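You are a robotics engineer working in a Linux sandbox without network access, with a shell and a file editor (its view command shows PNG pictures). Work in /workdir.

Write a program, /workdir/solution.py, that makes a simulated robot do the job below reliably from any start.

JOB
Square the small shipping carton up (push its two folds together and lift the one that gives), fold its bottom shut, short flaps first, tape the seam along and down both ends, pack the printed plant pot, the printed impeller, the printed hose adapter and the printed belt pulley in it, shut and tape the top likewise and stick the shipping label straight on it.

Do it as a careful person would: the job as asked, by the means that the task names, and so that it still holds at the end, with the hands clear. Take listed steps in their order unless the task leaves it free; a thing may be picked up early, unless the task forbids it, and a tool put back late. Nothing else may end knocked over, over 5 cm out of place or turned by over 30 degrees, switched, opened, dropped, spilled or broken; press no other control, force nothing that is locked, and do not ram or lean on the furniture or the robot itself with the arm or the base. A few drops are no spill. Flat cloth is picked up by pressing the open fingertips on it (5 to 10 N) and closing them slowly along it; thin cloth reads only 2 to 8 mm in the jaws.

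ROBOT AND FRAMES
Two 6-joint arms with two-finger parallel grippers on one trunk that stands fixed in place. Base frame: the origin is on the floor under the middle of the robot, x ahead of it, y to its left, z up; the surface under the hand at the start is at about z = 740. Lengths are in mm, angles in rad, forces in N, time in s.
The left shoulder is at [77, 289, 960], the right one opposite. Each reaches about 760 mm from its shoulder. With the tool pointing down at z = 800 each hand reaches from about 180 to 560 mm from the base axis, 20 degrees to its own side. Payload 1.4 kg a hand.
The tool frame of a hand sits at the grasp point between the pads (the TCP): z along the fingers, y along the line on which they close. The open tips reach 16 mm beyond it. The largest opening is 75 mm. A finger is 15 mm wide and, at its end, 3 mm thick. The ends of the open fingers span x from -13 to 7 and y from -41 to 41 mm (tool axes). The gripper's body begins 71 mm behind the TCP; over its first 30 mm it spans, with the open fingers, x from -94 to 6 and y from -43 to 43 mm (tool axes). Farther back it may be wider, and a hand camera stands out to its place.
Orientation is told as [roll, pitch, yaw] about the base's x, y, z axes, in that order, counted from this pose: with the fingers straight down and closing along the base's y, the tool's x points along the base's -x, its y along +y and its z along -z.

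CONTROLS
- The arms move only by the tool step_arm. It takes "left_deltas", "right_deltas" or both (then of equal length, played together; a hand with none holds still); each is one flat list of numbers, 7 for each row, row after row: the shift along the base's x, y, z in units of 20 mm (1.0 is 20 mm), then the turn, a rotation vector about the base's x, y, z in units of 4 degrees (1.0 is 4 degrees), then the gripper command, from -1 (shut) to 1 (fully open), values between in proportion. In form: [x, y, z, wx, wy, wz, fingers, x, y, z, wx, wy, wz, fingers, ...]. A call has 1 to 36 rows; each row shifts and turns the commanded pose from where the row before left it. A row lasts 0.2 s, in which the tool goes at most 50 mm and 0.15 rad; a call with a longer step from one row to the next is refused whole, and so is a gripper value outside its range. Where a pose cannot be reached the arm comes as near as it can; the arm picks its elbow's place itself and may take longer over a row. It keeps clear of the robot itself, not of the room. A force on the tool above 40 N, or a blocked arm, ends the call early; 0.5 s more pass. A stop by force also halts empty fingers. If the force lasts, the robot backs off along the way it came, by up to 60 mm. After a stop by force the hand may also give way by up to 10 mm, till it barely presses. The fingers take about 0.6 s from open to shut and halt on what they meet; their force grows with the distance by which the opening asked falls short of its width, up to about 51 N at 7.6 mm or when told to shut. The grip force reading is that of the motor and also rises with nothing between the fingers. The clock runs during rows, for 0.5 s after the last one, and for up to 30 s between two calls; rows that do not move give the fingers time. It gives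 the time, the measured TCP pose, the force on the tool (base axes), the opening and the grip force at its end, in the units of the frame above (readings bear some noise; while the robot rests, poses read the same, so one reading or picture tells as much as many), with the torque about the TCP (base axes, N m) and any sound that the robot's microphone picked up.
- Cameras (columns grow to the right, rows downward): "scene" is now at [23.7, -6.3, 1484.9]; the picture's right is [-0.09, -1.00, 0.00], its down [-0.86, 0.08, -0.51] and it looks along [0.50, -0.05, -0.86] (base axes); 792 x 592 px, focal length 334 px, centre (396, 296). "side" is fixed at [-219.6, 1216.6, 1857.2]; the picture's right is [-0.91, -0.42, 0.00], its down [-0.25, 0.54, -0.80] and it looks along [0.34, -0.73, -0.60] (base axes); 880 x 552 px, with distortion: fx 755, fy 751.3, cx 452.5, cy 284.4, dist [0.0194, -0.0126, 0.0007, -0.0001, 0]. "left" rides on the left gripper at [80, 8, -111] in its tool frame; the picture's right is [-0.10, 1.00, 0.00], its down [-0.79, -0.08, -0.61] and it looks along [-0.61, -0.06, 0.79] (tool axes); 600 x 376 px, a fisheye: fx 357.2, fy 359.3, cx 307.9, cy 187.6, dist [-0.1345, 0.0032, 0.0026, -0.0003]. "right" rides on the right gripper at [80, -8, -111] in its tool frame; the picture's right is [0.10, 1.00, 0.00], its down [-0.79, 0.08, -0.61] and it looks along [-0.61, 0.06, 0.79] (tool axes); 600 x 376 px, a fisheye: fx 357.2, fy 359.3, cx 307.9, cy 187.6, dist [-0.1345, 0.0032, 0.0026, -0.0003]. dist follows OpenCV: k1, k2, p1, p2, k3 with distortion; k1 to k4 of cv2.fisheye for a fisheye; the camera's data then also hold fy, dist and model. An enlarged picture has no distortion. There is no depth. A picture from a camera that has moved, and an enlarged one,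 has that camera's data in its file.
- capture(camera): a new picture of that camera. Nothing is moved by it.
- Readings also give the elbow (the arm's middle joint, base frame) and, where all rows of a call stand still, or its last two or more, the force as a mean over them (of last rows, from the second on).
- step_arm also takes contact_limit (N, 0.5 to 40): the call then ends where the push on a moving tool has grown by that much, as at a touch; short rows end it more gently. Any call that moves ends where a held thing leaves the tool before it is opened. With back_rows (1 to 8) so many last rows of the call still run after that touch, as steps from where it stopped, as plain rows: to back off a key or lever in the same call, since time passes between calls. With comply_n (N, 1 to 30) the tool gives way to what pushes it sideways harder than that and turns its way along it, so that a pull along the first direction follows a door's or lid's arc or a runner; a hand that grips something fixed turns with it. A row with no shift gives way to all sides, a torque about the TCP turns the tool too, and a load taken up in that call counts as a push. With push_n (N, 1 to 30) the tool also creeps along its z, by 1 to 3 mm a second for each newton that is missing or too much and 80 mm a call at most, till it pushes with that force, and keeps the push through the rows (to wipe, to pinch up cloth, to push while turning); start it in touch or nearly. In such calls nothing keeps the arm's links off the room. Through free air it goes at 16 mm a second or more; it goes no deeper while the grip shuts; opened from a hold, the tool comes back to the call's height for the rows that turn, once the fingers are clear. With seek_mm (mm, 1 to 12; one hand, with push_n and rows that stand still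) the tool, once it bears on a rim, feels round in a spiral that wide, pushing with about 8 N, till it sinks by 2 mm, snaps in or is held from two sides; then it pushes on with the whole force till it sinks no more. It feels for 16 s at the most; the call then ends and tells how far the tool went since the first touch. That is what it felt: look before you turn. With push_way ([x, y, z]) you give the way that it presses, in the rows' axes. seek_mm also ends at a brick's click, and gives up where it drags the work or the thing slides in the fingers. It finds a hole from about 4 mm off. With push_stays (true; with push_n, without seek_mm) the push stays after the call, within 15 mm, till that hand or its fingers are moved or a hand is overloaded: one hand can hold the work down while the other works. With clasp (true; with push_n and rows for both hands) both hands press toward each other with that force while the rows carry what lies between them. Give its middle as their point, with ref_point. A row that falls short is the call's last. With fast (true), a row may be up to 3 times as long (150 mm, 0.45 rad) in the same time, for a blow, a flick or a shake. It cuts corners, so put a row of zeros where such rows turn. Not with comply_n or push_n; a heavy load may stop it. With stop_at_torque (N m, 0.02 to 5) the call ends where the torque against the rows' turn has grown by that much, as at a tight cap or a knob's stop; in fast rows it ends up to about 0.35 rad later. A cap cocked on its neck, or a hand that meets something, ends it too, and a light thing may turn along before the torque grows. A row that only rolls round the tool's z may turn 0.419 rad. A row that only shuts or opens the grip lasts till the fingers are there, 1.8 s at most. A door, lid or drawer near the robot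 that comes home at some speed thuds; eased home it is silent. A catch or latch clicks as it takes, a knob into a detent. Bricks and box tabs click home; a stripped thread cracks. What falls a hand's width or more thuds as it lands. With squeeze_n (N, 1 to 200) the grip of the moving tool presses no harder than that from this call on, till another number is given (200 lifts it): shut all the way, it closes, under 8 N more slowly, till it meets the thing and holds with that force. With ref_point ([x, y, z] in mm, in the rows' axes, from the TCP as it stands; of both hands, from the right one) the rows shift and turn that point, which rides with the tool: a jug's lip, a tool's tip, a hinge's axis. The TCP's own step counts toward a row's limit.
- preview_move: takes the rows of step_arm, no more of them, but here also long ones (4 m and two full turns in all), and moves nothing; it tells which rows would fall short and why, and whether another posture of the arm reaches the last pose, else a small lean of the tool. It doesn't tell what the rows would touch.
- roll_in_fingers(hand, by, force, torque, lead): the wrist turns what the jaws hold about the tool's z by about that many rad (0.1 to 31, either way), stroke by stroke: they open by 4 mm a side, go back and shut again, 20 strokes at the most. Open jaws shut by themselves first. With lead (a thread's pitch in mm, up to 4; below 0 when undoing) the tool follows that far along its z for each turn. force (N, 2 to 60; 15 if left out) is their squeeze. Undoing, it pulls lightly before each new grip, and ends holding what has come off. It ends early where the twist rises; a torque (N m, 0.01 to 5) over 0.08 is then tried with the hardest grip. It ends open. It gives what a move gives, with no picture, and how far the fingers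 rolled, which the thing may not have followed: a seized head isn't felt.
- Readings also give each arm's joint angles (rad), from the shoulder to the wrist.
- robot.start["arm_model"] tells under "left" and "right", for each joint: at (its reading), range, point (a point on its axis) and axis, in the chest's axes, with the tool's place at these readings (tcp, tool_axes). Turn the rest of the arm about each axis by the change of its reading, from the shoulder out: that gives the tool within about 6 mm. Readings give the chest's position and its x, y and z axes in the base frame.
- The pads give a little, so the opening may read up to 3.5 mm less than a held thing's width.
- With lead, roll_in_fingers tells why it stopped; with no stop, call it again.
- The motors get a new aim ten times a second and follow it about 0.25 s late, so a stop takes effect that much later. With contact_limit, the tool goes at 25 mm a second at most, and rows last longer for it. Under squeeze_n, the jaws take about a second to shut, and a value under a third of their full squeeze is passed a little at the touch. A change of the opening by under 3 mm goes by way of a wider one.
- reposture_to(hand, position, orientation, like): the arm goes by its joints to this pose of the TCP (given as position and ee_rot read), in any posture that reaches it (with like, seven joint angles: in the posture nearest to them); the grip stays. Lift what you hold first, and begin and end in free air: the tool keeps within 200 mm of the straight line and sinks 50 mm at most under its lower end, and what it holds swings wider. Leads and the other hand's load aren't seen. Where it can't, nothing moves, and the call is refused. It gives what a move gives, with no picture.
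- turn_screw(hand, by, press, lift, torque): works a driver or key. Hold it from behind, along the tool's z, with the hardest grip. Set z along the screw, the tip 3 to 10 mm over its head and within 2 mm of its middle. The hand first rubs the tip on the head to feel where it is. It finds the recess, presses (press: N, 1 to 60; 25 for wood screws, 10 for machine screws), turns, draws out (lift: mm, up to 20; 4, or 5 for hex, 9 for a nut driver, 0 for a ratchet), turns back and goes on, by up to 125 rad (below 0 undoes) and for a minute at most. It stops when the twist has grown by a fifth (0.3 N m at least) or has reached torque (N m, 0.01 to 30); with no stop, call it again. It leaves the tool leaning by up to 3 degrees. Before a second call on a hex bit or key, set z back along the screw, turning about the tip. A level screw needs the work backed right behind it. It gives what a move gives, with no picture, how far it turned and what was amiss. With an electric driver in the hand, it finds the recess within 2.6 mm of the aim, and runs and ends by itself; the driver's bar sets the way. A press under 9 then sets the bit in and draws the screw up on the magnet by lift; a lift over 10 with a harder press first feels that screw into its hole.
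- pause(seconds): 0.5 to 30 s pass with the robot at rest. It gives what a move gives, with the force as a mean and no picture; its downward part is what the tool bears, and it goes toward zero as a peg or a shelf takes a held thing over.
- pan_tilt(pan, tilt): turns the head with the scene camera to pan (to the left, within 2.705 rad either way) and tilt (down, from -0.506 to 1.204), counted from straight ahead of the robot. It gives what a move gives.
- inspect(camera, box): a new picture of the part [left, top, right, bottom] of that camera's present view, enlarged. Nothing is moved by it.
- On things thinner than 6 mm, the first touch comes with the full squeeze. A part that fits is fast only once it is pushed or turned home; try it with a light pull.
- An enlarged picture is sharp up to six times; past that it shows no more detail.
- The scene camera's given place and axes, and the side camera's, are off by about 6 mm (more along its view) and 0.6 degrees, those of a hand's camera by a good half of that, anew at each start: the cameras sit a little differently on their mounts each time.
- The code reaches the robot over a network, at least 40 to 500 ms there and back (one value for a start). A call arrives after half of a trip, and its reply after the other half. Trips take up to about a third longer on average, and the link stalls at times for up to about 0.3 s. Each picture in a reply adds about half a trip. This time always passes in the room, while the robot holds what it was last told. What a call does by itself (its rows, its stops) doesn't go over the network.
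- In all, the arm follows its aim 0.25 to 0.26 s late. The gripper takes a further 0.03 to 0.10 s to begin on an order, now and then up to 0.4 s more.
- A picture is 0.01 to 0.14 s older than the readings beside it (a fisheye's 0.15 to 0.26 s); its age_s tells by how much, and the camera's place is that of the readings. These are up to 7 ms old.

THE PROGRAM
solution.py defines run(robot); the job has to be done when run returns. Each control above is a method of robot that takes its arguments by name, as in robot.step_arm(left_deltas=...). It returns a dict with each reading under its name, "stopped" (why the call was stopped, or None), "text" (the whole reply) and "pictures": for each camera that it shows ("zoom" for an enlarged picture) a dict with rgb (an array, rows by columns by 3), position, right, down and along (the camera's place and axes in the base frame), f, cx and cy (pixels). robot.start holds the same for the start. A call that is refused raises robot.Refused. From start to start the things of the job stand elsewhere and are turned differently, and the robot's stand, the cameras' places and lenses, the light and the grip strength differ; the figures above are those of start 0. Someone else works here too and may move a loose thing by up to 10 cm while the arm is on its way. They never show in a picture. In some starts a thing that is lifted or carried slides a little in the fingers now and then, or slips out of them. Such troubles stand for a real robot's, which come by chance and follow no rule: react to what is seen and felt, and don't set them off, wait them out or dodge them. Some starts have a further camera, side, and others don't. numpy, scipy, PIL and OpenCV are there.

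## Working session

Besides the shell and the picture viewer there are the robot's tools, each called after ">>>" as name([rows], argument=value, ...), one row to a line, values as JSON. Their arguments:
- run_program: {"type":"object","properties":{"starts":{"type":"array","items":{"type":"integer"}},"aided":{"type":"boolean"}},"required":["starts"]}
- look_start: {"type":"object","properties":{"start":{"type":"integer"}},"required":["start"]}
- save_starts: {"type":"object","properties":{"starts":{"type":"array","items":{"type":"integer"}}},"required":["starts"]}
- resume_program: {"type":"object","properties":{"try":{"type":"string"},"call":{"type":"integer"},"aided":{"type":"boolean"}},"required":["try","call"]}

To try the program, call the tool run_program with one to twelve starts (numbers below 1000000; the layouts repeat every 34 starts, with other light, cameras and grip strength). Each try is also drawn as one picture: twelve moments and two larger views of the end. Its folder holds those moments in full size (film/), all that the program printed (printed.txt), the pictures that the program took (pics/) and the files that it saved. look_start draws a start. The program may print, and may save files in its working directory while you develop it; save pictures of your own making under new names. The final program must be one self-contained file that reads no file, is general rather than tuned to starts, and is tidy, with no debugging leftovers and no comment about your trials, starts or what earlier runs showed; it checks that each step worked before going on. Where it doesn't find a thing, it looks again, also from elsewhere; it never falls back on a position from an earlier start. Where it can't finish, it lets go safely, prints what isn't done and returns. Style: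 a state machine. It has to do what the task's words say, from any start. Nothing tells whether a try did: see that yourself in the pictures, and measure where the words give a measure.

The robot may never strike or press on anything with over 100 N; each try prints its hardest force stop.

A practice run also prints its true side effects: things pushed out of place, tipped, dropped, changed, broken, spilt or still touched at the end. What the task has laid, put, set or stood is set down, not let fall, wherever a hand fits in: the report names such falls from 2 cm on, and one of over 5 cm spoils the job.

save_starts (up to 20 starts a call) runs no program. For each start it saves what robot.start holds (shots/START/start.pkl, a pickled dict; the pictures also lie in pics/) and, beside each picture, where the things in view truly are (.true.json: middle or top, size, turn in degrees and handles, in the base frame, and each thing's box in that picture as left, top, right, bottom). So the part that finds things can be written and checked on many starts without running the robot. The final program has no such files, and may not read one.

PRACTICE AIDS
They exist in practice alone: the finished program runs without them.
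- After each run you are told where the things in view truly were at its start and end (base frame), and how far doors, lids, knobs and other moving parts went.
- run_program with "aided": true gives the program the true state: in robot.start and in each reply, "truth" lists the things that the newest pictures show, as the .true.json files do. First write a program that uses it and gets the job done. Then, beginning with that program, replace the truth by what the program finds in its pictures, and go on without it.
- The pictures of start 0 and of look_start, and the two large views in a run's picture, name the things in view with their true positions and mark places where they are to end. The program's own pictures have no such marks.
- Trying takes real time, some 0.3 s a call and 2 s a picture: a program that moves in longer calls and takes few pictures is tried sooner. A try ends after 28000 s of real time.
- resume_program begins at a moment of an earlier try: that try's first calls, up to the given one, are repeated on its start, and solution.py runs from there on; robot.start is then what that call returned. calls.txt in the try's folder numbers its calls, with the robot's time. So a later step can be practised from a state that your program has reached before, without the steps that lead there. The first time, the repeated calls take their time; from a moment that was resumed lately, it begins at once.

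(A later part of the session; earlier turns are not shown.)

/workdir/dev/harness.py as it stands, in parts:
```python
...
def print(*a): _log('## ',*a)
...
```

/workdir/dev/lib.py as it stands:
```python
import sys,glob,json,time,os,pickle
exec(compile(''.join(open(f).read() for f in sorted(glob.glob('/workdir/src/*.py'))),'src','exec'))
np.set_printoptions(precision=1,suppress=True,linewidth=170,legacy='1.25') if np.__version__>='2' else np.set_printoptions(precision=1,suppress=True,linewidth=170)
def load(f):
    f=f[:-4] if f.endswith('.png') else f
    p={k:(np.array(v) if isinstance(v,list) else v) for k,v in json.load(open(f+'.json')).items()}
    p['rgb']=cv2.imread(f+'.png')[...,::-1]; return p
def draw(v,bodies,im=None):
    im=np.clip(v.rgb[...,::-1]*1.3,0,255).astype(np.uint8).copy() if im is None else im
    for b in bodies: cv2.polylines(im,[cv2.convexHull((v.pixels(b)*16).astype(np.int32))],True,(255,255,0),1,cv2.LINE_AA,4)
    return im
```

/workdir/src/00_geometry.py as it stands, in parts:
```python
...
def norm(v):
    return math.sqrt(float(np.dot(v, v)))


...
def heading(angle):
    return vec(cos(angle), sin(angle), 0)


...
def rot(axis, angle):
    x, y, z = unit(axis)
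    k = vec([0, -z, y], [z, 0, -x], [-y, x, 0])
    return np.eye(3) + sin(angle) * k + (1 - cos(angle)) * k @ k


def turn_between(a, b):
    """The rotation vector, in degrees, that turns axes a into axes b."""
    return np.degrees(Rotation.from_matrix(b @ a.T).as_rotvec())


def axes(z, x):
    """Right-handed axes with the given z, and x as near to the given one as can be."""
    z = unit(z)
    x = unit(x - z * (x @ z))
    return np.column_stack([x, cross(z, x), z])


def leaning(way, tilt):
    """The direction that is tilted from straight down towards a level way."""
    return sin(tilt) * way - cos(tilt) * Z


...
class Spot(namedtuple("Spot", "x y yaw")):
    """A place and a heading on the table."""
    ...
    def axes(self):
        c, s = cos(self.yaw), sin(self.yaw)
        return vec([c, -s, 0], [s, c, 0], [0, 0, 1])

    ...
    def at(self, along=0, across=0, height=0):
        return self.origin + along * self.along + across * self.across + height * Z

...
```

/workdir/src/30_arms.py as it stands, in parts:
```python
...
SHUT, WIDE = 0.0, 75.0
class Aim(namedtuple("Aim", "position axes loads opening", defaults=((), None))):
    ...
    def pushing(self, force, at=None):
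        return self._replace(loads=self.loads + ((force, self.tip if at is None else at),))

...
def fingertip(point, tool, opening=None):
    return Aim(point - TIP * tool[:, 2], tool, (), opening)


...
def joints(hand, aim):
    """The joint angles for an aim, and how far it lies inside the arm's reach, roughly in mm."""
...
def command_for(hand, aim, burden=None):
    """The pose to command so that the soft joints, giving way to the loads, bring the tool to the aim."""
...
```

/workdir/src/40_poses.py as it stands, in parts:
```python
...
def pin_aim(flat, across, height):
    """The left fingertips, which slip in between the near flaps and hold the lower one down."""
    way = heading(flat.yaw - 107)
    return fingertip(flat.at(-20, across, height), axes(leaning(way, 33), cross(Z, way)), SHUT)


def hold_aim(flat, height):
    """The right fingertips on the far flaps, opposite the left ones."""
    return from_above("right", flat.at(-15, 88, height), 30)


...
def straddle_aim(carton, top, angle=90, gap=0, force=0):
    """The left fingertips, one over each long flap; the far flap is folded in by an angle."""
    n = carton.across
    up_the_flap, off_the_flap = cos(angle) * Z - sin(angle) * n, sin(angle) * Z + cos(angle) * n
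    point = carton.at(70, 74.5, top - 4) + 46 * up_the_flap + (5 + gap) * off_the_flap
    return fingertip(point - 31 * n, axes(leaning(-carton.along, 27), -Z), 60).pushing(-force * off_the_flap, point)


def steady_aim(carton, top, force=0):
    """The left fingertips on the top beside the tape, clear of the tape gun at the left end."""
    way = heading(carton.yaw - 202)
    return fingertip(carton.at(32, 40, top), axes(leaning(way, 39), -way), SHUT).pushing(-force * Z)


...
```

>>> run_program(starts=[2,3,5,9,13,22], aided=true)

```text
start 2: the program ran to its end; ended at 1117 s after 512 calls; force stops 0; side effects: none; picture: runs/087_start2/film.png
truly, at the start (base frame, mm): small shipping carton middle [454.0, 68.0, 742.0], turned -83.0 degrees; printed plant pot middle [372.0, 417.0, 764.0], turned 140.0 degrees; small shipping carton inside top [410.0, 63.0, 818.0], turned -83.0 degrees; printed impeller middle [326.0, 281.0, 753.0], turned 72.0 degrees; printed hose adapter middle [308.0, -216.0, 759.0], turned -133.0 degrees; printed belt pulley middle [347.0, -343.0, 751.0], turned 57.0 degrees; shipping label middle [501.0, 313.0, 815.0], turned -60.0 degrees; label feeder middle [524.0, 326.0, 777.0], turned -60.0 degrees; small shipping carton back bottom flap middle [384.0, -91.0, 751.0], turned to 0.0 degrees (shut 90.0, open 0.0); small shipping carton left bottom flap middle [366.0, 93.0, 748.0], turned to 0.0 degrees (shut 90.0, open 0.0); small shipping carton left wall middle [450.0, 103.0, 748.0], turned to 2.0 degrees (shut 90.0, open 0.0); small shipping carton front bottom flap middle [366.0, 57.0, 742.0], turned to 0.0 degrees (shut 90.0, open 0.0); small shipping carton right bottom flap middle [391.0, -126.0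, 744.0], turned to -0.0 degrees (shut 90.0, open 0.0); small shipping carton left top flap middle [534.0, 113.0, 748.0], turned to 0.0 degrees (shut 90.0, open 0.0); small shipping carton back wall middle [472.0, -81.0, 751.0], turned to 178.0 degrees (shut 90.0, open 0.0); new nozzle middle [520.0, 486.0, 764.0], turned -90.0 degrees
truly, at the end (base frame, mm): small shipping carton middle [402.0, -145.0, 866.0], turned -42.0 degrees; printed plant pot middle [372.0, 417.0, 764.0], turned 140.0 degrees; small shipping carton inside top [454.0, -88.0, 911.0], turned -42.0 degrees; printed impeller middle [326.0, 281.0, 753.0], turned 72.0 degrees; printed hose adapter middle [318.0, -419.0, 759.0], turned 170.0 degrees; printed belt pulley middle [347.0, -343.0, 751.0], turned 57.0 degrees; shipping label middle [501.0, 313.0, 815.0], turned -60.0 degrees; small shipping carton front bottom flap middle [428.0, -117.0, 917.0], turned to 90.7 degrees (shut 90.0, open 0.0); small shipping carton right bottom flap middle [508.0, -138.0, 908.0], turned to 97.9 degrees (shut 90.0, open 0.0); small shipping carton back bottom flap middle [479.0, -59.0, 917.0], turned to 90.8 degrees (shut 90.0, open 0.0); small shipping carton left bottom flap middle [399.0, -38.0, 907.0], turned to 98.8 degrees (shut 90.0, open 0.0); small shipping carton right wall middle [537.0, -163.0, 866.0], turned to 90.3 degrees (shut 90.0, open 0.0)
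truly, parts that move: small shipping carton back bottom flap turns from 90 (shut) to 0 (open) degrees: 0 at the start, -1.9 to 90.9 on the way, 90.8 at the end; small shipping carton left bottom flap turns from 90 (shut) to 0 (open) degrees: 0 at the start, 0 to 162.6 on the way, 98.8 at the end; small shipping carton left wall turns from 90 (shut) to 0 (open) degrees: 2 at the start, 2 to 92.2 on the way, 90.3 at the end; small shipping carton front bottom flap turns from 90 (shut) to 0 (open) degrees: 0 at the start, -0.1 to 90.8 on the way, 90.7 at the end; small shipping carton right bottom flap turns from 90 (shut) to 0 (open) degrees: -0 at the start, -0 to 162.9 on the way, 97.9 at the end; small shipping carton left top flap turns from 90 (shut) to 0 (open) degrees: 0 at the start, 0 to 0.4 on the way, 0.2 at the end; small shipping carton back wall turns from 90 (shut) to 0 (open) degrees: 178 at the start, 45 to 178 on the way, 89.7 at the end; small shipping carton right wall turns from 90 (shut) to 0 (open) degrees: 2 at the start, 2 to 135 on the way, 90.3 at the end

start 3: the program ran to its end; ended at 325 s after 190 calls; force stops 0; side effects: none; picture: runs/087_start3/film.png
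truly, at the start (base frame, mm): small shipping carton middle [519.0, 15.0, 742.0], turned -102.0 degrees; printed plant pot middle [420.0, 312.0, 764.0], turned 91.0 degrees; small shipping carton inside top [476.0, 24.0, 818.0], turned -102.0 degrees; printed impeller middle [529.0, 199.0, 753.0], turned 3.0 degrees; printed hose adapter middle [406.0, -279.0, 759.0], turned 134.0 degrees; printed belt pulley middle [431.0, -377.0, 751.0], turned -23.0 degrees; shipping label middle [636.0, 269.0, 815.0], turned -54.0 degrees; steel thumb nut middle [450.0, 600.0, 749.0], turned -90.0 degrees; small shipping carton back bottom flap middle [402.0, -114.0, 751.0], turned to 0.0 degrees (shut 90.0, open 0.0); cooling duct middle [455.0, 482.0, 750.0], turned -90.0 degrees; small shipping carton right bottom flap middle [399.0, -149.0, 744.0], turned to -0.0 degrees (shut 90.0, open 0.0); small shipping carton back wall middle [489.0, -132.0, 751.0], turned to 178.0 degrees (shut 90.0, open 0.0); small shipping carton front bottom flap middle [432.0, 33.0, 742.0], turned to 0.0 degrees (shut 90.0, open 0.0); silicone heater cover middle [540.0, 470.0, 751.0], turned -90.0 degrees; small shipping carton left bottom flap middle [443.0, 67.0, 748.0], turned to 0.0 degrees (shut 90.0, open 0.0); small shipping carton back top flap middle [576.0, -150.0, 751.0], turned to 0.0 degrees (shut 90.0, open 0.0)
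truly, at the end (base frame, mm): small shipping carton middle [502.0, 0.0, 742.0], turned -93.0 degrees; printed plant pot middle [420.0, 312.0, 764.0], turned 91.0 degrees; small shipping carton inside top [457.0, 2.0, 818.0], turned -93.0 degrees; printed impeller middle [525.0, 321.0, 753.0], turned -21.0 degrees; printed hose adapter middle [418.0, -462.0, 759.0], turned 60.0 degrees; printed belt pulley middle [431.0, -377.0, 751.0], turned -23.0 degrees; shipping label middle [636.0, 269.0, 815.0], turned -54.0 degrees
truly, parts that move: small shipping carton back bottom flap turns from 90 (shut) to 0 (open) degrees: 0 at the start, 0 to 0 on the way, 0 at the end; small shipping carton right bottom flap turns from 90 (shut) to 0 (open) degrees: -0 at the start, -0 to -0 on the way, 0 at the end; small shipping carton back wall turns from 90 (shut) to 0 (open) degrees: 178 at the start, 178 to 178 on the way, 178 at the end; small shipping carton front bottom flap turns from 90 (shut) to 0 (open) degrees: 0 at the start, 0 to 0 on the way, 0 at the end; small shipping carton left bottom flap turns from 90 (shut) to 0 (open) degrees: 0 at the start, 0 to 0.4 on the way, 0.3 at the end; small shipping carton back top flap turns from 90 (shut) to 0 (open) degrees: 0 at the start, 0 to 0 on the way, 0 at the end; small shipping carton left wall turns from 90 (shut) to 0 (open) degrees: 2 at the start, 2 to 2 on the way, 2 at the end; small shipping carton left top flap turns from 90 (shut) to 0 (open) degrees: 0 at the start, 0 to 0.4 on the way, 0.4 at the end

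start 5: the program ran to its end; ended at 2016 s after 891 calls; force stops 0; side effects: none; picture: runs/087_start5/film.png
truly, at the start (base frame, mm): small shipping carton middle [503.0, -26.0, 742.0], turned -96.0 degrees; printed plant pot middle [554.0, 340.0, 764.0], turned 155.0 degrees; small shipping carton inside top [459.0, -21.0, 818.0], turned -96.0 degrees; printed impeller middle [500.0, 142.0, 753.0], turned 6.0 degrees; printed hose adapter middle [450.0, -344.0, 759.0], turned -80.0 degrees; printed belt pulley middle [471.0, -431.0, 751.0], turned -177.0 degrees; shipping label middle [618.0, 170.0, 815.0], turned -47.0 degrees; small shipping carton back bottom flap middle [398.0, -165.0, 751.0], turned to 0.0 degrees (shut 90.0, open 0.0); small shipping carton right bottom flap middle [398.0, -200.0, 744.0], turned to -0.0 degrees (shut 90.0, open 0.0); cooling duct middle [455.0, 432.0, 750.0], turned -90.0 degrees; small shipping carton front bottom flap middle [415.0, -16.0, 742.0], turned to 0.0 degrees (shut 90.0, open 0.0); steel thumb nut middle [450.0, 550.0, 749.0], turned -90.0 degrees; small shipping carton back wall middle [487.0, -175.0, 751.0], turned to 178.0 degrees (shut 90.0, open 0.0); small shipping carton left bottom flap middle [422.0, 19.0, 748.0], turned to 0.0 degrees (shut 90.0, open 0.0); small shipping carton left wall middle [507.0, 9.0, 748.0], turned to 2.0 degrees (shut 90.0, open 0.0); silicone heater cover middle [540.0, 420.0, 751.0], turned -90.0 degrees
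truly, at the end (base frame, mm): small shipping carton middle [558.0, -16.0, 792.0], turned -42.0 degrees; printed plant pot middle [496.0, -98.0, 768.0], turned 156.0 degrees; small shipping carton inside top [507.0, -74.0, 748.0], turned -42.0 degrees; printed impeller middle [567.0, -107.0, 760.0], turned -64.0 degrees; printed hose adapter middle [506.0, -46.0, 765.0], turned 81.0 degrees; printed belt pulley middle [440.0, -40.0, 758.0], turned -50.0 degrees; shipping label middle [618.0, 170.0, 815.0], turned -47.0 degrees; small shipping carton back top flap middle [480.0, -102.0, 843.0], turned to 90.6 degrees (shut 90.0, open 0.0)
truly, parts that move: small shipping carton back bottom flap turns from 90 (shut) to 0 (open) degrees: 0 at the start, -0.5 to 91 on the way, 90 at the end; small shipping carton right bottom flap turns from 90 (shut) to 0 (open) degrees: -0 at the start, -0 to 167.5 on the way, 89.7 at the end; small shipping carton front bottom flap turns from 90 (shut) to 0 (open) degrees: 0 at the start, -0.1 to 91.2 on the way, 90 at the end; small shipping carton back wall turns from 90 (shut) to 0 (open) degrees: 178 at the start, 45 to 178 on the way, 89.8 at the end; small shipping carton left bottom flap turns from 90 (shut) to 0 (open) degrees: 0 at the start, 0 to 169.2 on the way, 89.7 at the end; small shipping carton left wall turns from 90 (shut) to 0 (open) degrees: 2 at the start, 2 to 135 on the way, 90.2 at the end; small shipping carton left top flap turns from 90 (shut) to 0 (open) degrees: 0 at the start, -17.3 to 155.9 on the way, 95.1 at the end; small shipping carton front top flap turns from 90 (shut) to 0 (open) degrees: 0 at the start, -1.3 to 90.7 on the way, 90.6 at the end

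start 9: the program ran to its end; ended at 944 s after 508 calls; force stops 5, the hardest at 44 N; side effects: order impeller was dropped, not set down; printed impeller was let fall 22 cm into its place; picture: runs/087_start9/film.png
truly, at the start (base frame, mm): small shipping carton middle [380.0, 35.0, 742.0], turned -90.0 degrees; printed plant pot middle [262.0, 386.0, 764.0], turned -70.0 degrees; small shipping carton inside top [335.0, 35.0, 818.0], turned -90.0 degrees; printed impeller middle [272.0, 264.0, 753.0], turned -128.0 degrees; printed hose adapter middle [229.0, -287.0, 759.0], turned 144.0 degrees; printed belt pulley middle [264.0, -362.0, 751.0], turned -97.0 degrees; shipping label middle [492.0, 257.0, 815.0], turned -45.0 degrees; small shipping carton back bottom flap middle [291.0, -115.0, 751.0], turned to 0.0 degrees (shut 90.0, open 0.0); small shipping carton back wall middle [380.0, -115.0, 751.0], turned to 178.0 degrees (shut 90.0, open 0.0); small shipping carton back top flap middle [469.0, -115.0, 751.0], turned to 0.0 degrees (shut 90.0, open 0.0); small shipping carton left bottom flap middle [295.0, 70.0, 748.0], turned to 0.0 degrees (shut 90.0, open 0.0); small shipping carton left wall middle [380.0, 70.0, 748.0], turned to 2.0 degrees (shut 90.0, open 0.0); label feeder middle [511.0, 276.0, 777.0], turned -45.0 degrees; small shipping carton front bottom flap middle [291.0, 35.0, 742.0], turned to 0.0 degrees (shut 90.0, open 0.0); small shipping carton left top flap middle [465.0, 70.0, 748.0], turned to 0.0 degrees (shut 90.0, open 0.0); small shipping carton front top flap middle [469.0, 35.0, 742.0], turned to 0.0 degrees (shut 90.0, open 0.0)
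truly, at the end (base frame, mm): small shipping carton middle [465.0, -63.0, 792.0], turned -96.0 degrees; printed plant pot middle [379.0, -92.0, 772.0], turned 140.0 degrees; small shipping carton inside top [389.0, -55.0, 748.0], turned -96.0 degrees; printed impeller middle [341.0, -53.0, 757.0], turned -96.0 degrees; printed hose adapter middle [406.0, -45.0, 765.0], turned -49.0 degrees; printed belt pulley middle [373.0, 2.0, 758.0], turned 65.0 degrees; shipping label middle [492.0, 257.0, 815.0], turned -45.0 degrees; small shipping carton right top flap middle [377.0, -170.0, 877.0], turned to -2.0 degrees (shut 90.0, open 0.0); small shipping carton front top flap middle [466.0, -63.0, 881.0], turned to -0.7 degrees (shut 90.0, open 0.0); small shipping carton back top flap middle [315.0, -52.0, 881.0], turned to 4.4 degrees (shut 90.0, open 0.0); small shipping carton left top flap middle [401.0, 55.0, 877.0], turned to -1.7 degrees (shut 90.0, open 0.0); small shipping carton right wall middle [377.0, -168.0, 792.0], turned to 88.3 degrees (shut 90.0, open 0.0)
truly, parts that move: small shipping carton back bottom flap turns from 90 (shut) to 0 (open) degrees: 0 at the start, -3.8 to 90.9 on the way, 90 at the end; small shipping carton back wall turns from 90 (shut) to 0 (open) degrees: 178 at the start, 45 to 178 on the way, 91.7 at the end; small shipping carton back top flap turns from 90 (shut) to 0 (open) degrees: 0 at the start, 0 to 9.8 on the way, 4.4 at the end; small shipping carton left bottom flap turns from 90 (shut) to 0 (open) degrees: 0 at the start, 0 to 169.7 on the way, 89.9 at the end; small shipping carton left wall turns from 90 (shut) to 0 (open) degrees: 2 at the start, 2 to 135 on the way, 88.3 at the end; small shipping carton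 front bottom flap turns from 90 (shut) to 0 (open) degrees: 0 at the start, -0.1 to 90.8 on the way, 90.2 at the end; small shipping carton left top flap turns from 90 (shut) to 0 (open) degrees: 0 at the start, -19.8 to 0.4 on the way, -1.7 at the end; small shipping carton front top flap turns from 90 (shut) to 0 (open) degrees: 0 at the start, -0.7 to 7.2 on the way, -0.7 at the end

start 13: the program ran to its end; ended at 1344 s after 592 calls; force stops 0; side effects: none; picture: runs/087_start13/film.png
truly, at the start (base frame, mm): small shipping carton middle [438.0, 21.0, 742.0], turned -80.0 degrees; printed plant pot middle [398.0, 216.0, 764.0], turned 60.0 degrees; small shipping carton inside top [394.0, 13.0, 818.0], turned -80.0 degrees; printed impeller middle [641.0, -32.0, 753.0], turned -125.0 degrees; printed hose adapter middle [408.0, -299.0, 759.0], turned -51.0 degrees; printed belt pulley middle [387.0, -452.0, 751.0], turned 40.0 degrees; shipping label middle [581.0, 215.0, 815.0], turned -23.0 degrees; small shipping carton back bottom flap middle [377.0, -143.0, 751.0], turned to 0.0 degrees (shut 90.0, open 0.0); small shipping carton back wall middle [464.0, -127.0, 751.0], turned to 178.0 degrees (shut 90.0, open 0.0); cooling duct middle [405.0, 432.0, 750.0], turned -90.0 degrees; steel thumb nut middle [400.0, 550.0, 749.0], turned -90.0 degrees; small shipping carton front bottom flap middle [351.0, 5.0, 742.0], turned to 0.0 degrees (shut 90.0, open 0.0); small shipping carton back top flap middle [552.0, -112.0, 751.0], turned to 0.0 degrees (shut 90.0, open 0.0); small shipping carton left bottom flap middle [348.0, 40.0, 748.0], turned to 0.0 degrees (shut 90.0, open 0.0); silicone heater cover middle [490.0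, 420.0, 751.0], turned -90.0 degrees; small shipping carton left wall middle [432.0, 55.0, 748.0], turned to 2.0 degrees (shut 90.0, open 0.0)
truly, at the end (base frame, mm): small shipping carton middle [538.0, -39.0, 792.0], turned -51.0 degrees; printed plant pot middle [443.0, -89.0, 770.0], turned 173.0 degrees; small shipping carton inside top [478.0, -87.0, 748.0], turned -51.0 degrees; printed impeller middle [511.0, -135.0, 760.0], turned -176.0 degrees; printed hose adapter middle [479.0, -52.0, 765.0], turned 109.0 degrees; printed belt pulley middle [417.0, -44.0, 758.0], turned -106.0 degrees; shipping label middle [473.0, -86.0, 844.0], turned -142.0 degrees; small shipping carton back top flap middle [448.0, -112.0, 842.0], turned to 90.9 degrees (shut 90.0, open 0.0); small shipping carton right top flap middle [525.0, -146.0, 830.0], turned to 103.1 degrees (shut 90.0, open 0.0)
truly, parts that move: small shipping carton back bottom flap turns from 90 (shut) to 0 (open) degrees: 0 at the start, -2.6 to 91.1 on the way, 90 at the end; small shipping carton back wall turns from 90 (shut) to 0 (open) degrees: 178 at the start, 45 to 178 on the way, 90.3 at the end; small shipping carton front bottom flap turns from 90 (shut) to 0 (open) degrees: 0 at the start, -0.1 to 91.6 on the way, 90 at the end; small shipping carton back top flap turns from 90 (shut) to 0 (open) degrees: 0 at the start, -0.9 to 91.1 on the way, 90.9 at the end; small shipping carton left bottom flap turns from 90 (shut) to 0 (open) degrees: 0 at the start, 0 to 172 on the way, 89.7 at the end; small shipping carton left wall turns from 90 (shut) to 0 (open) degrees: 2 at the start, 2 to 135 on the way, 89.7 at the end; small shipping carton front top flap turns from 90 (shut)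 to 0 (open) degrees: 0 at the start, -5.9 to 91 on the way, 90.8 at the end; small shipping carton left top flap turns from 90 (shut) to 0 (open) degrees: 0 at the start, -22.3 to 156.1 on the way, 98.2 at the end

start 22: the program ran to its end; ended at 1258 s after 571 calls; force stops 0; side effects: none; picture: runs/087_start22/film.png
truly, at the start (base frame, mm): small shipping carton middle [461.0, 41.0, 742.0], turned -66.0 degrees; printed plant pot middle [586.0, 282.0, 764.0], turned -90.0 degrees; small shipping carton inside top [421.0, 23.0, 818.0], turned -66.0 degrees; printed impeller middle [455.0, 256.0, 753.0], turned -103.0 degrees; printed hose adapter middle [480.0, -288.0, 759.0], turned -179.0 degrees; printed belt pulley middle [510.0, -374.0, 751.0], turned -4.0 degrees; shipping label middle [714.0, 262.0, 815.0], turned -10.0 degrees; small shipping carton back bottom flap middle [442.0, -132.0, 751.0], turned to 0.0 degrees (shut 90.0, open 0.0); cooling duct middle [455.0, 532.0, 750.0], turned -90.0 degrees; steel thumb nut middle [450.0, 650.0, 749.0], turned -90.0 degrees; small shipping carton front bottom flap middle [380.0, 5.0, 742.0], turned to 0.0 degrees (shut 90.0, open 0.0); small shipping carton left bottom flap middle [370.0, 39.0, 748.0], turned to 0.0 degrees (shut 90.0, open 0.0); small shipping carton back wall middle [523.0, -95.0, 751.0], turned to 178.0 degrees (shut 90.0, open 0.0); silicone heater cover middle [540.0, 520.0, 751.0], turned -90.0 degrees; small shipping carton left wall middle [447.0, 74.0, 748.0], turned to 2.0 degrees (shut 90.0, open 0.0); clogged nozzle middle [620.0, 534.0, 764.0], turned -90.0 degrees
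truly, at the end (base frame, mm): small shipping carton middle [423.0, -112.0, 866.0], turned -38.0 degrees; printed plant pot middle [528.0, 339.0, 764.0], turned -84.0 degrees; small shipping carton inside top [471.0, -52.0, 911.0], turned -38.0 degrees; printed impeller middle [414.0, 309.0, 753.0], turned -96.0 degrees; printed hose adapter middle [417.0, -306.0, 759.0], turned -136.0 degrees; printed belt pulley middle [440.0, -385.0, 751.0], turned -8.0 degrees; shipping label middle [714.0, 262.0, 815.0], turned -10.0 degrees; small shipping carton front bottom flap middle [447.0, -82.0, 917.0], turned to 90.7 degrees (shut 90.0, open 0.0); small shipping carton right bottom flap middle [531.0, -99.0, 904.0], turned to 103.9 degrees (shut 90.0, open 0.0); small shipping carton back bottom flap middle [496.0, -23.0, 916.0], turned to 91.0 degrees (shut 90.0, open 0.0); small shipping carton left bottom flap middle [413.0, -7.0, 907.0], turned to 99.5 degrees (shut 90.0, open 0.0); small shipping carton right wall middle [559.0, -122.0, 866.0], turned to 89.3 degrees (shut 90.0, open 0.0)
truly, parts that move: small shipping carton back bottom flap turns from 90 (shut) to 0 (open) degrees: 0 at the start, -2.3 to 91.1 on the way, 91 at the end; small shipping carton front bottom flap turns from 90 (shut) to 0 (open) degrees: 0 at the start, -0.1 to 90.9 on the way, 90.7 at the end; small shipping carton left bottom flap turns from 90 (shut) to 0 (open) degrees: 0 at the start, 0 to 164.5 on the way, 99.5 at the end; small shipping carton back wall turns from 90 (shut) to 0 (open) degrees: 178 at the start, 45 to 178 on the way, 90.7 at the end; small shipping carton left wall turns from 90 (shut) to 0 (open) degrees: 2 at the start, 2 to 135 on the way, 89.3 at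 the end; small shipping carton left top flap turns from 90 (shut) to 0 (open) degrees: 0 at the start, 0 to 0.4 on the way, 0.2 at the end; small shipping carton front top flap turns from 90 (shut) to 0 (open) degrees: 0 at the start, -3.1 to 6.3 on the way, -0.6 at the end; small shipping carton back top flap turns from 90 (shut) to 0 (open) degrees: 0 at the start, 0 to 3.7 on the way, 0.6 at the end
```

```bash
cd /workdir && N=6 ./sm 087
```

```text
=== 087_start13: sv mr fg align align square su ! su su S L tape ct to to to to sp pack pack pack pack pack S ! S L tape ct rg rg fl sl sm end 
    #143 ##  stand_up: the carton does not look as it should
    #427 ##  fold_short_flaps: the short flaps did not go down
    #591 ##  The job is done.
=== 087_start2: sv mr fg align align square su su S L tape ! reL tape ! reL tape ! reL tape ! reL tape ! reL tape end 
    #175    ! stopped in row 9 (left hand): the arm was blocked (hand on something outside); the commanded pose is now the measured one
    #176 ##  tape: the move ended early: stopped in row 9 (left hand): the arm was blocked (hand on something outside); the commanded pose is now the measured 
    #240    ! stopped in row 8 (left hand): the arm was blocked (hand on something outside); the commanded pose is now the measured one
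    #241 ##  tape: the move ended early: stopped in row 8 (left hand): the arm was blocked (hand on something outside); the commanded pose is now the measured 
    #308    ! stopped in row 9 (left hand): the arm was blocked (hand on something outside); the commanded pose is now the measured one
    #309 ##  tape: the move ended early: stopped in row 9 (left hand): the arm was blocked (hand on something outside); the commanded pose is now the measured 
=== 087_start22: sv mr fg align align square su su S L tape ! reL tape ! reL tape ! reL tape ! reL tape ! reL tape end 
    #244    ! stopped in row 9 (left hand): the arm was blocked (hand on something outside); the commanded pose is now the measured one
    #245 ##  tape: the move ended early: stopped in row 9 (left hand): the arm was blocked (hand on something outside); the commanded pose is now the measured 
    #308    ! stopped in row 9 (left hand): the arm was blocked (hand on something outside); the commanded pose is now the measured one
    #309 ##  tape: the move ended early: stopped in row 9 (left hand): the arm was blocked (hand on something outside); the commanded pose is now the measured 
    #372    ! stopped in row 9 (left hand): the arm was blocked (hand on something outside); the commanded pose is now the measured one
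    #373 ##  tape: the move ended early: stopped in row 9 (left hand): the arm was blocked (hand on something outside); the commanded pose is now the measured 
=== 087_start3: sv mr fg align align square ! align square ! align square ! align align end 
    #98    ! stopped in row 10 (right hand): the arm was blocked (hand on something outside); the commanded pose is now the measured one
    #99 ##  square: the move ended early: stopped in row 10 (right hand): the arm was blocked (hand on something outside); the commanded pose is now the measu
    #113    ! stopped in row 10 (right hand): the arm was blocked (hand on something outside); the commanded pose is now the measured one
    #114 ##  square: the move ended early: stopped in row 10 (right hand): the arm was blocked (hand on something outside); the commanded pose is now the measu
    #128    ! stopped in row 10 (right hand): the arm was blocked (hand on something outside); the commanded pose is now the measured one
    #129 ##  square: the move ended early: stopped in row 10 (right hand): the arm was blocked (hand on something outside); the commanded pose is now the measu
=== 087_start5: sv mr fg align align align square su su S L tape ! ! reL tape ct to to to to sp pack pack pack ! pack pack pack S L tape ! ! reL tape ! ! reL tape ! ! reL tape ! ! reL tape ! ! reL tape end 
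    #227    ! stopped in row 9 (left hand): the arm was blocked (hand on something outside); the commanded pose is now the measured one
    #228 ##  tape: the move ended early: stopped in row 9 (left hand): the arm was blocked (hand on something outside); the commanded pose is now the measured 
    #233 ##  recover: the move ended early: a pose was out of reach
    #410 ##  pack: the hose adapter was not under the hand
    #545    ! stopped in row 10 (left hand): the arm was blocked (hand on something outside); the commanded pose is now the measured one
    #546 ##  tape: the move ended early: stopped in row 10 (left hand): the arm was blocked (hand on something outside); the commanded pose is now the measured
=== 087_start9: sv mr fg align align square su su S L ! S L tape ! tape ct to to to to sp pack ! pack pack pack pack S ! S ! S ! S ! S ! S end 
    #122 ##  fold_long_flaps: the near flap did not go down
    #184 ##  tape: no tape came off the roll
    #308    ! stopped in row 34 (left hand): the held thing left the tool; the commanded pose is now the measured one
    #309 ##  pack: the move ended early: stopped in row 34 (left hand): the held thing left the tool; the commanded pose is now the measured one
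    #409    ! stopped in row 21 (right hand): the force on the tool passed its limit at 41 N (the readings are from after the stop); the commanded pose is now 
    #411 ##  fold_short_flaps: the move ended early: stopped in row 21 (right hand): the force on the tool passed its limit at 41 N (the readings are from afte
```

```bash
cd /workdir && for s in 2 3 13 9; do ./lg 087 start$s | grep -v resync | grep -B4 -A1 -m1 "blocked" | sed 's/ [bflr][btw]=.*//'; grep "^plan" runs/087_start$s/log.txt | cut -c1-70; done; ./lg 087 start13 | grep "tape:6[5-7]" | tail -8;  ./lg 087 start13 | grep " pin:" | head -8
```

```text
#173 356s tape:677 tou |l 440,-21,917 e1,1,8 F1,-1,5 w0.0
#174 358s tape:679 tap |l 439,-19,916 e0,3,-1 F-3,2,7 w0.0
#175 360s tape:680 tap |l 437,-18,914 e-2,4,-3 F2,-1,14 w0.0 |r 251,124,1022 e-1,-2,4 F-1,3,-5 w21.9
   ! heard: rip
   ! stopped in row 9 (left hand): the arm was blocked (hand on something outside); the commanded pose is now the measured one
#176 363s tape:681 pre |l 445,-24,921 e0,0,0 F0,0,0 w0.0 |r 252,122,1009 e0,0,0 F0,1,-3 w21.9
plan 446,-20,90 386,-40,90 446,-80,135 542,-405,45 bench 246,442,0 boa
   > fit_carton #95 490,7,93 [] q0.94 | C 495,7,742 y-89.0 t0 in 450,6,818
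#96 150s pin:380 tou |l 389,-20,750 e1,-1,2 F0,0,1 w0.0 |r 591,-3,762 e7,3,14 F0,0,1 w0.0
#97 151s pin:380 tou |l 390,-20,746 e1,-1,7 F-1,2,4 w0.0 |r 591,-3,762 e7,3,10 F-3,-2,2 w0.0
#98 152s pin:380 tou |l 391,-21,746 e3,-3,10 F-2,2,3 w0.0 |r 591,-3,762 e7,3,10 F-3,-2,3 w0.0
   ! stopped in row 10 (right hand): the arm was blocked (hand on something outside); the commanded pose is now the measured one
#99 155s pin:382 pin |r 592,-2,765 e0,0,0 F1,0,-1 w0.0
plan 498,0,90 438,0,90 476,-60,135 554,-438,-93 bench 346,394,0 board 
plan 454,-80,90 416,20,90 446,-80,135 497,-519,-115 bench 296,342,0 bo
plan 446,-80,90 370,-60,90 446,-80,135 464,-507,-130 bench 196,392,0 b
#505 1137s tape:673 pre |r 494,-75,1039 e7,0,4 F2,0,5 w22.0
#506 1142s tape:673 pre |r 421,12,1039 e2,1,4 F1,-1,5 w22.0
#507 1146s tape:673 pre |r 359,83,1015 e-2,-1,3 F1,-2,5 w22.0
#508 1152s tape:675 tap |r 321,133,979 e-2,5,3 F0,-2,0 w22.0
#509 1156s tape:676 tra |l 483,-14,894 e3,2,11 F-10,6,-2 w0.0
#510 1158s tape:677 tou |l 491,-34,864 e6,1,23 F-5,5,6 w0.0
#511 1160s tape:677 tou |l 489,-34,865 e4,0,11 F-9,6,-1 w0.0
#512 1162s tape:679 tap |l 486,-31,862 e2,4,-3 F6,-4,6 w0.0
#118 216s pin:380 tou |l 351,-92,762 e3,-3,14 F-1,1,6 w0.0 |r 547,-83,754 e2,2,6 F2,0,2 w0.0
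#119 217s pin:380 tou |l 351,-92,763 e3,-3,10 F-1,2,2 w0.0 |r 547,-83,754 e2,2,10 F-1,0,4 w0.0
#120 220s pin:382 pin |r 544,-85,751 e0,0,-3 F-6,-2,10 w0.0
#121 223s pin:384 pin |l 309,-90,761 e1,-2,3 F0,-2,2 w0.0
#122 225s pin:386 pin |l 319,-88,753 e-20,1,-2 F-9,4,6 w0.0
#123 229s pin:388 pin |l 315,-89,751 e-4,-1,-4 F-1,-6,8 w0.0
```

```bash
cd /workdir && cat > /tmp/a.py <<'E'
exec(open('/workdir/dev/lib.py').read())
np.set_printoptions(precision=2)
def show(n,h,a,M=135):
    globals()['MOST_LEAD']=M
    c=command_for(h,a); print(n,round(norm(c.position-a.position)),round(norm(turn_between(a.axes,c.axes))),joints(h,c)[0]-joints(h,a)[0])
c=Spot(446,-80,135)
for top in (181,108):
  s=steady_aim(c,top,15); show('steady ok',"left",s); show('steady+pre BLOCK',"left",s.pushing(3.5*c.along))
  show('straddle',"left",straddle_aim(c,top).pushing(-20*Z).pushing(-4*c.along))
  way=heading(c.yaw-220); o=fingertip(c.at(18,30,top),axes(leaning(way,55),-way)@rot(Z,-10),SHUT).pushing(-15*Z+3.5*c.along); show('old ok',"left",o,110)
show('hold3 BLOCK','right',hold_aim(Spot(495,7,91),18).pushing(-11*Z))
show('hold13 ok','right',hold_aim(Spot(454,-80,91),18).pushing(-11*Z))
show('hold22 ok','right',hold_aim(Spot(484,60,91),18).pushing(-11*Z))
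f=Spot(454,-80,91); show('pin','left',pin_aim(f,-117,5).pushing(3*f.across-15*Z))
E
python3 /tmp/a.py; grep -h "tape:68[01]\|tape:679" runs/087_start13/log.txt runs/087_start9/log.txt runs/087_start5/log.txt | cut -c1-130 | head -24; ./lg 087 start22 | grep " pin:382"
```

```text
steady ok 98 19 [-0.    0.09  0.07  0.17  0.05 -0.  ]
steady+pre BLOCK 118 24 [-0.    0.09  0.08  0.25  0.05  0.01]
straddle 80 13 [0.   0.11 0.07 0.05 0.   0.  ]
old ok 110 22 [-0.    0.09  0.07  0.22  0.11 -0.  ]
steady ok 103 19 [-0.    0.09  0.06  0.17  0.05 -0.  ]
steady+pre BLOCK 126 24 [-0.    0.1   0.08  0.25  0.05  0.01]
straddle 81 13 [ 0.    0.11  0.06  0.05  0.   -0.  ]
old ok 110 22 [-0.    0.09  0.07  0.21  0.1  -0.  ]
hold3 BLOCK 105 17 [0.   0.08 0.05 0.17 0.   0.  ]
hold13 ok 77 13 [-0.    0.07  0.04  0.11  0.   -0.  ]
hold22 ok 109 17 [0.   0.08 0.05 0.17 0.   0.  ]
pin 74 12 [-0.02  0.08  0.04  0.06 -0.11  0.03]
#239 542s tape:679 tap |l 475,-31,937 e0,3,-3 F-4,2,4 w0.0
#240 545s tape:680 tap |l 474,-31,934 e-1,3,-6 F4,-2,15 w0.0 |r 287,134,1032 e3,3,4 F0,2,-4 w22.0
#241 547s tape:681 pre |l 474,-30,933 e-1,4,-6 F5,-4,14 w0.0 |r 301,115,1024 e6,-22,5 F-3,6,-3 w22.0
#242 549s tape:681 pre |l 475,-30,933 e0,4,-6 F0,-1,14 w0.0 |r 305,110,1027 e0,-5,2 F-8,11,-2 w22.0
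#243 551s tape:681 pre |l 475,-30,933 e0,4,-6 F2,-4,13 w0.0 |r 317,103,1006 e3,3,11 F-5,6,-1 w22.0
#512 1162s tape:679 tap |l 486,-31,862 e2,4,-3 F6,-4,6 w0.0
#513 1164s tape:680 tap |l 484,-30,859 e-1,5,-6 F5,-4,13 w0.0 |r 323,129,975 e-4,6,0 F-1,0,-6 w22.0
#514 1167s tape:681 pre |l 484,-28,858 e-1,6,-7 F6,-6,12 w0.0 |r 329,114,969 e-5,-12,0 F-4,9,-4 w22.0
#515 1169s tape:681 pre |l 484,-28,858 e-1,6,-7 F4,-5,12 w0.0 |r 341,106,943 e-1,-2,6 F-4,4,0 w22.0
#234 471s tape:679 tap |l 453,-32,919 e3,-1,-1 F3,-2,8 w0.0
#235 472s tape:680 tap |l 452,-29,916 e2,2,-4 F4,-3,14 w0.0 |r 243,132,1031 e-1,1,2 F0,3,-5 w21.8
#236 475s tape:681 pre |l 451,-29,916 e1,1,-5 F5,-4,14 w0.0 |r 249,122,1029 e-2,-8,3 F-7,6,-3 w21.8
#237 477s tape:681 pre |l 451,-29,915 e1,2,-5 F4,-2,13 w0.0 |r 259,117,1008 e0,2,8 F-6,6,-4 w21.8
#226 473s tape:679 tap |l 481,6,925 e0,1,-2 F1,-1,8 w0.0
#227 475s tape:680 tap |l 480,8,922 e-1,3,-5 F2,-1,14 w0.0 |r 284,155,1024 e0,3,5 F0,2,-4 w21.8
#228 478s tape:681 pre |l 487,2,931 e0,0,0 F0,1,0 w0.0 |r 287,149,1001 e0,0,0 F-1,1,-3 w21.8
#294 642s tape:679 tap |l 483,1,925 e2,2,-3 F-3,3,5 w0.0
#295 644s tape:680 tap |l 482,3,922 e2,4,-6 F-4,0,11 w0.0 |r 282,150,1024 e0,6,6 F1,2,-5 w21.8
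#296 647s tape:681 pre |l 481,3,922 e1,4,-6 F7,-5,15 w0.0 |r 292,136,1019 e1,-10,7 F-6,6,-3 w21.8
#297 648s tape:681 pre |l 481,3,922 e1,4,-6 F4,-2,14 w0.0 |r 293,136,1017 e-1,-3,4 F-6,6,-4 w21.8
#298 650s tape:681 pre |l 482,4,922 e1,4,-6 F4,-3,15 w0.0 |r 304,130,997 e3,3,13 F-6,8,-1 w21.8
#544 1174s tape:679 tap |l 492,-1,851 e2,2,-2 F2,-1,7 w0.0
#545 1176s tape:680 tap |l 491,1,848 e1,4,-5 F-4,2,12 w0.0 |r 300,134,968 e-4,4,4 F0,2,-4 w21.8
#546 1179s tape:681 pre |l 500,-7,858 e0,0,0 F2,-2,1 w0.0 |r 304,124,943 e0,0,0 F1,2,-2 w21.8
#145 226s pin:382 pin |r 578,44,762 e2,3,-6 F6,3,9 w0.0
```

```bash
cd /workdir && ./lg 087 start9 "== spread_flaps" | grep -v "resync\|tou |" | sed 's/ [bflr][btw]=.*//' | sed -n '9,32p'; grep -h "parts \[" runs/087_start{9,13,5}/log.txt | tail -13 | cut -c1-170; ./lg 087 start13 "== fold_short_flaps call 4" | grep -v resync | head -24 | cut -c1-150
```

```text
#289 593s spread_fla:728 spr |l 373,30,961 e-1,-1,1 F-2,3,-2 w0.0 |r 378,-156,959 e0,-2,-1 F0,-1,-3 w0.0
#290 596s spread_fla:730 tra |l 395,298,1220 e1,-2,0 F4,-3,6 w0.0 |r 396,-300,1219 e2,0,-1 F0,2,3 w0.0
== pack call 290
   > fit_carton #291 379,-69,90 [ 5.4 -0.7] q0.97 | C 457,-65,792 y-90.0 t90 in 380,-66,748
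#292 600s reach_roun:243 tra |l 274,268,811 e1,-3,2 F-1,5,1 w74.6
   > refine_part #294 impeller 270,276,0 from 269,261,0 | 272,264,753 y-128.0 t0
#295 602s reach_roun:247 tra |l 276,281,809 e1,-4,0 F1,-4,3 w74.6
   > refine_part #297 impeller 270,277,0 from 270,276,0 | 272,264,753 y-128.0 t0
#298 605s reach_roun:256 rea |l 274,284,767 e0,-5,1 F3,-1,-1 w74.6
#302 609s reach_roun:258 rea |l 274,285,749 e-1,-3,-1 F2,-2,-3 w74.6
   > refine_part #304 impeller 272,271,0 from 270,277,0 | 272,264,753 y-128.0 t0
#305 611s reach_roun:266 rea |l 275,278,748 e-1,-2,0 F-1,2,1 w74.6
#306 612s reach_roun:267 set |l 276,278,748 e-1,-4,0 F-1,0,0 w74.6
#307 614s pick:282 fin |l 277,279,748 e-1,-3,0 F-1,0,-1 w47.5
#308 616s pick:283 pic |l 275,280,816 e-1,-1,-2 F0,2,-2 w47.5
   ! heard: thud
   ! stopped in row 34 (left hand): the held thing left the tool; the commanded pose is now the measured one
#309 623s pack:747 tra |l 386,-143,961 e0,0,0 F11,-10,4 w37.3
##  pack: the move ended early: stopped in row 34 (left hand): the held thing left the tool; the commanded pose is now the measured one
== recover call 309
#311 627s draw_back:118 dra |l 386,-135,1019 e-1,0,3 F-11,12,-8 w0.0
#312 631s let_go:104 tra |l 396,299,1222 e2,-1,2 F3,1,7 w0.0
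#314 633s let_go:104 tra |r 396,-300,1218 e2,0,-2 F1,-1,1 w0.0
== pack call 326
   > parts [('plan', '398,216,764', 0), ('impe', '334,263,753', 0), ('hose', '345,-517,759', 0), ('belt', '387,-452,751', 0)] C 438,21,742 y-80.0 t0 in 394,13,818 bb=0 bw
   > parts [('plan', '504,319,764', 0), ('impe', '334,263,753', 0), ('hose', '345,-517,759', 0), ('belt', '387,-452,751', 0)] C 438,21,742 y-80.0 t0 in 394,13,818 ft=0 lt
   > parts [('plan', '504,319,764', 0), ('impe', '447,-39,764', 3), ('hose', '345,-517,759', 0), ('belt', '387,-452,751', 0)] C 512,7,792 y-90.0 t90 in 435,6,748 bb=90 bt
   > parts [('plan', '504,319,764', 0), ('impe', '435,-23,764', 3), ('hose', '345,-517,759', 0), ('belt', '405,94,760', 3)] C 505,25,792 y-88.0 t90 in 429,22,748 bb=90 bt
   > parts [('plan', '504,319,764', 0), ('impe', '439,-19,763', 2), ('hose', '454,50,767', 9), ('belt', '413,98,759', 1)] C 512,25,792 y-91.0 t90 in 435,26,748 bb=90 bw=9
   > parts [('plan', '403,47,770', 7), ('impe', '428,-34,761', 0), ('hose', '454,54,766', 7), ('belt', '412,97,758', 0)] C 509,24,792 y-91.0 t90 in 432,25,748 bb=90 bt=0 
   > parts [('plan', '554,340,764', 0), ('impe', '414,293,753', 0), ('hose', '450,-344,759', 0), ('belt', '471,-431,751', 0)] C 503,-26,742 y-96.0 t0 in 459,-21,818 fb=0 
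   > parts [('plan', '554,340,764', 0), ('impe', '414,293,753', 0), ('hose', '393,-408,759', 0), ('belt', '471,-431,751', 0)] C 503,-26,742 y-96.0 t0 in 459,-21,818 bb=0 
   > parts [('plan', '523,325,764', 0), ('impe', '414,293,753', 0), ('hose', '393,-408,759', 0), ('belt', '471,-431,751', 0)] C 503,-26,742 y-96.0 t0 in 459,-21,818 lb=0 
   > parts [('plan', '523,325,764', 0), ('impe', '466,-71,766', 7), ('hose', '393,-408,759', 0), ('belt', '471,-431,751', 0)] C 521,-8,792 y-88.0 t90 in 445,-10,748 bb=90
   > parts [('plan', '523,325,764', 0), ('impe', '454,-57,766', 6), ('hose', '393,-408,759', 0), ('belt', '419,73,762', 5)] C 515,6,792 y-89.0 t90 in 438,6,748 bb=90 bt=0
   > parts [('plan', '523,325,764', 0), ('impe', '455,-52,765', 6), ('hose', '462,36,769', 15), ('belt', '424,80,761', 4)] C 518,9,792 y-92.0 t90 in 441,11,748 bb=90 bt=0
   > parts [('plan', '414,-2,768', 0), ('impe', '448,-53,763', 3), ('hose', '457,34,768', 13), ('belt', '420,78,761', 3)] C 511,5,792 y-93.0 t90 in 435,9,748 bb=90 bt=0 b
=== /workdir/runs/087_start13
== fold_short_flaps call 423
   > fit_carton #424 433,25,89 [ 3.3 -0. ] q0.97 | C 509,24,792 y-91.0 t90 in 432,25,748 bt=0 ft=0 lt=-9 lw=89 rt=-10
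#425 915s fold_short:537 tra |l 438,187,878 e2,1,0 F-4,-1,0 w0.0 |r 437,-137,882 e7,-1,5 F0,0,1 w0.0
   > fit_carton #426 433,25,89 [] q0.97 | C 509,24,792 y-91.0 t90 in 432,25,748 bt=0 ft=0 lb=90 lt=-9 lw=89 rb=90 rt=-10 rw=89
#427 923s fold_short:539 fol |l 436,117,836 e2,2,43 F-2,-3,18 w0.0 |r 436,-70,799 e5,-5,6 F-2,1,0 w0.0
##  fold_short_flaps: the short flaps did not go down
== recover call 427
#429 930s draw_back:118 dra |l 443,114,970 e7,-4,2 F-10,5,-6 w0.0
#430 934s draw_back:118 dra |r 434,-81,969 e3,1,1 F-9,-7,-5 w0.0
#431 938s let_go:104 tra |l 396,300,1220 e2,0,0 F1,-1,-1 w0.0
#433 943s let_go:104 tra |r 399,-298,1222 e6,2,2 F2,0,6 w0.0
== fold_short_flaps call 434
   > fit_carton #435 438,-37,92 [7.8 0.1] q0.84 | C 514,-34,792 y-88.0 t90 in 437,-36,748 bt=0 lt=20 rt=88
   > fit_carton #435 438,-37,92 [8.5 0.1] q0.84 | C 514,-34,792 y-88.0 t90 in 437,-36,748 bt=0 lt=20 rt=88
#436 952s clasp:452 tra |l 446,102,808 e0,3,2 F-8,0,3 w61.9 |r 454,-173,807 e1,1,1 F0,0,0 w62.6
   > fit_carton #437 438,-38,92 [] q0.89 | C 514,-34,792 y-88.0 t90 in 437,-36,748 bb=90 fb=90 ft=0 lb=90 lt=20 lw=89 rb=90 rt=88 rw=89
#438 954s clasp:454 cla |l 454,100,801 e7,3,20 F-10,0,8 w61.9 |r 453,-172,788 e0,0,7 F3,-1,1 w62.3
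#439 957s clasp:456 cla |l 459,76,803 e13,0,22 F0,6,6 w61.9 |r 457,-150,791 e4,0,10 F3,-6,2 w62.6
#440 960s carry_cart:474 car |l 447,123,800 e19,-9,19 F3,3,5 w61.9 |r 434,-104,790 e6,-11,9 F2,-12,3 w62.6
#441 961s carry_cart:475 car |l 447,123,800 e19,-9,19 F3,2,4 w61.9 |r 434,-104,790 e6,-11,9 F3,-13,3 w62.6
#442 963s unclasp:480 unc |l 434,162,805 e6,1,10 F-8,-3,5 w61.9 |r 426,-120,794 e-2,1,-1 F-3,0,-1 w62.6
#443 970s unclasp:481 tra |l 397,300,1224 e3,0,4 F-1,1,-4 w61.9 |r 391,-297,1218 e-3,3,-2 F0,0,-3 w62.6
   > fit_carton #444 418,7,89 [ 4.7 -0. ] q0.82 | C 495,6,792 y-91.0 t90 in 418,7,748 bt=0 ft=0 lt=20 lw=89
```

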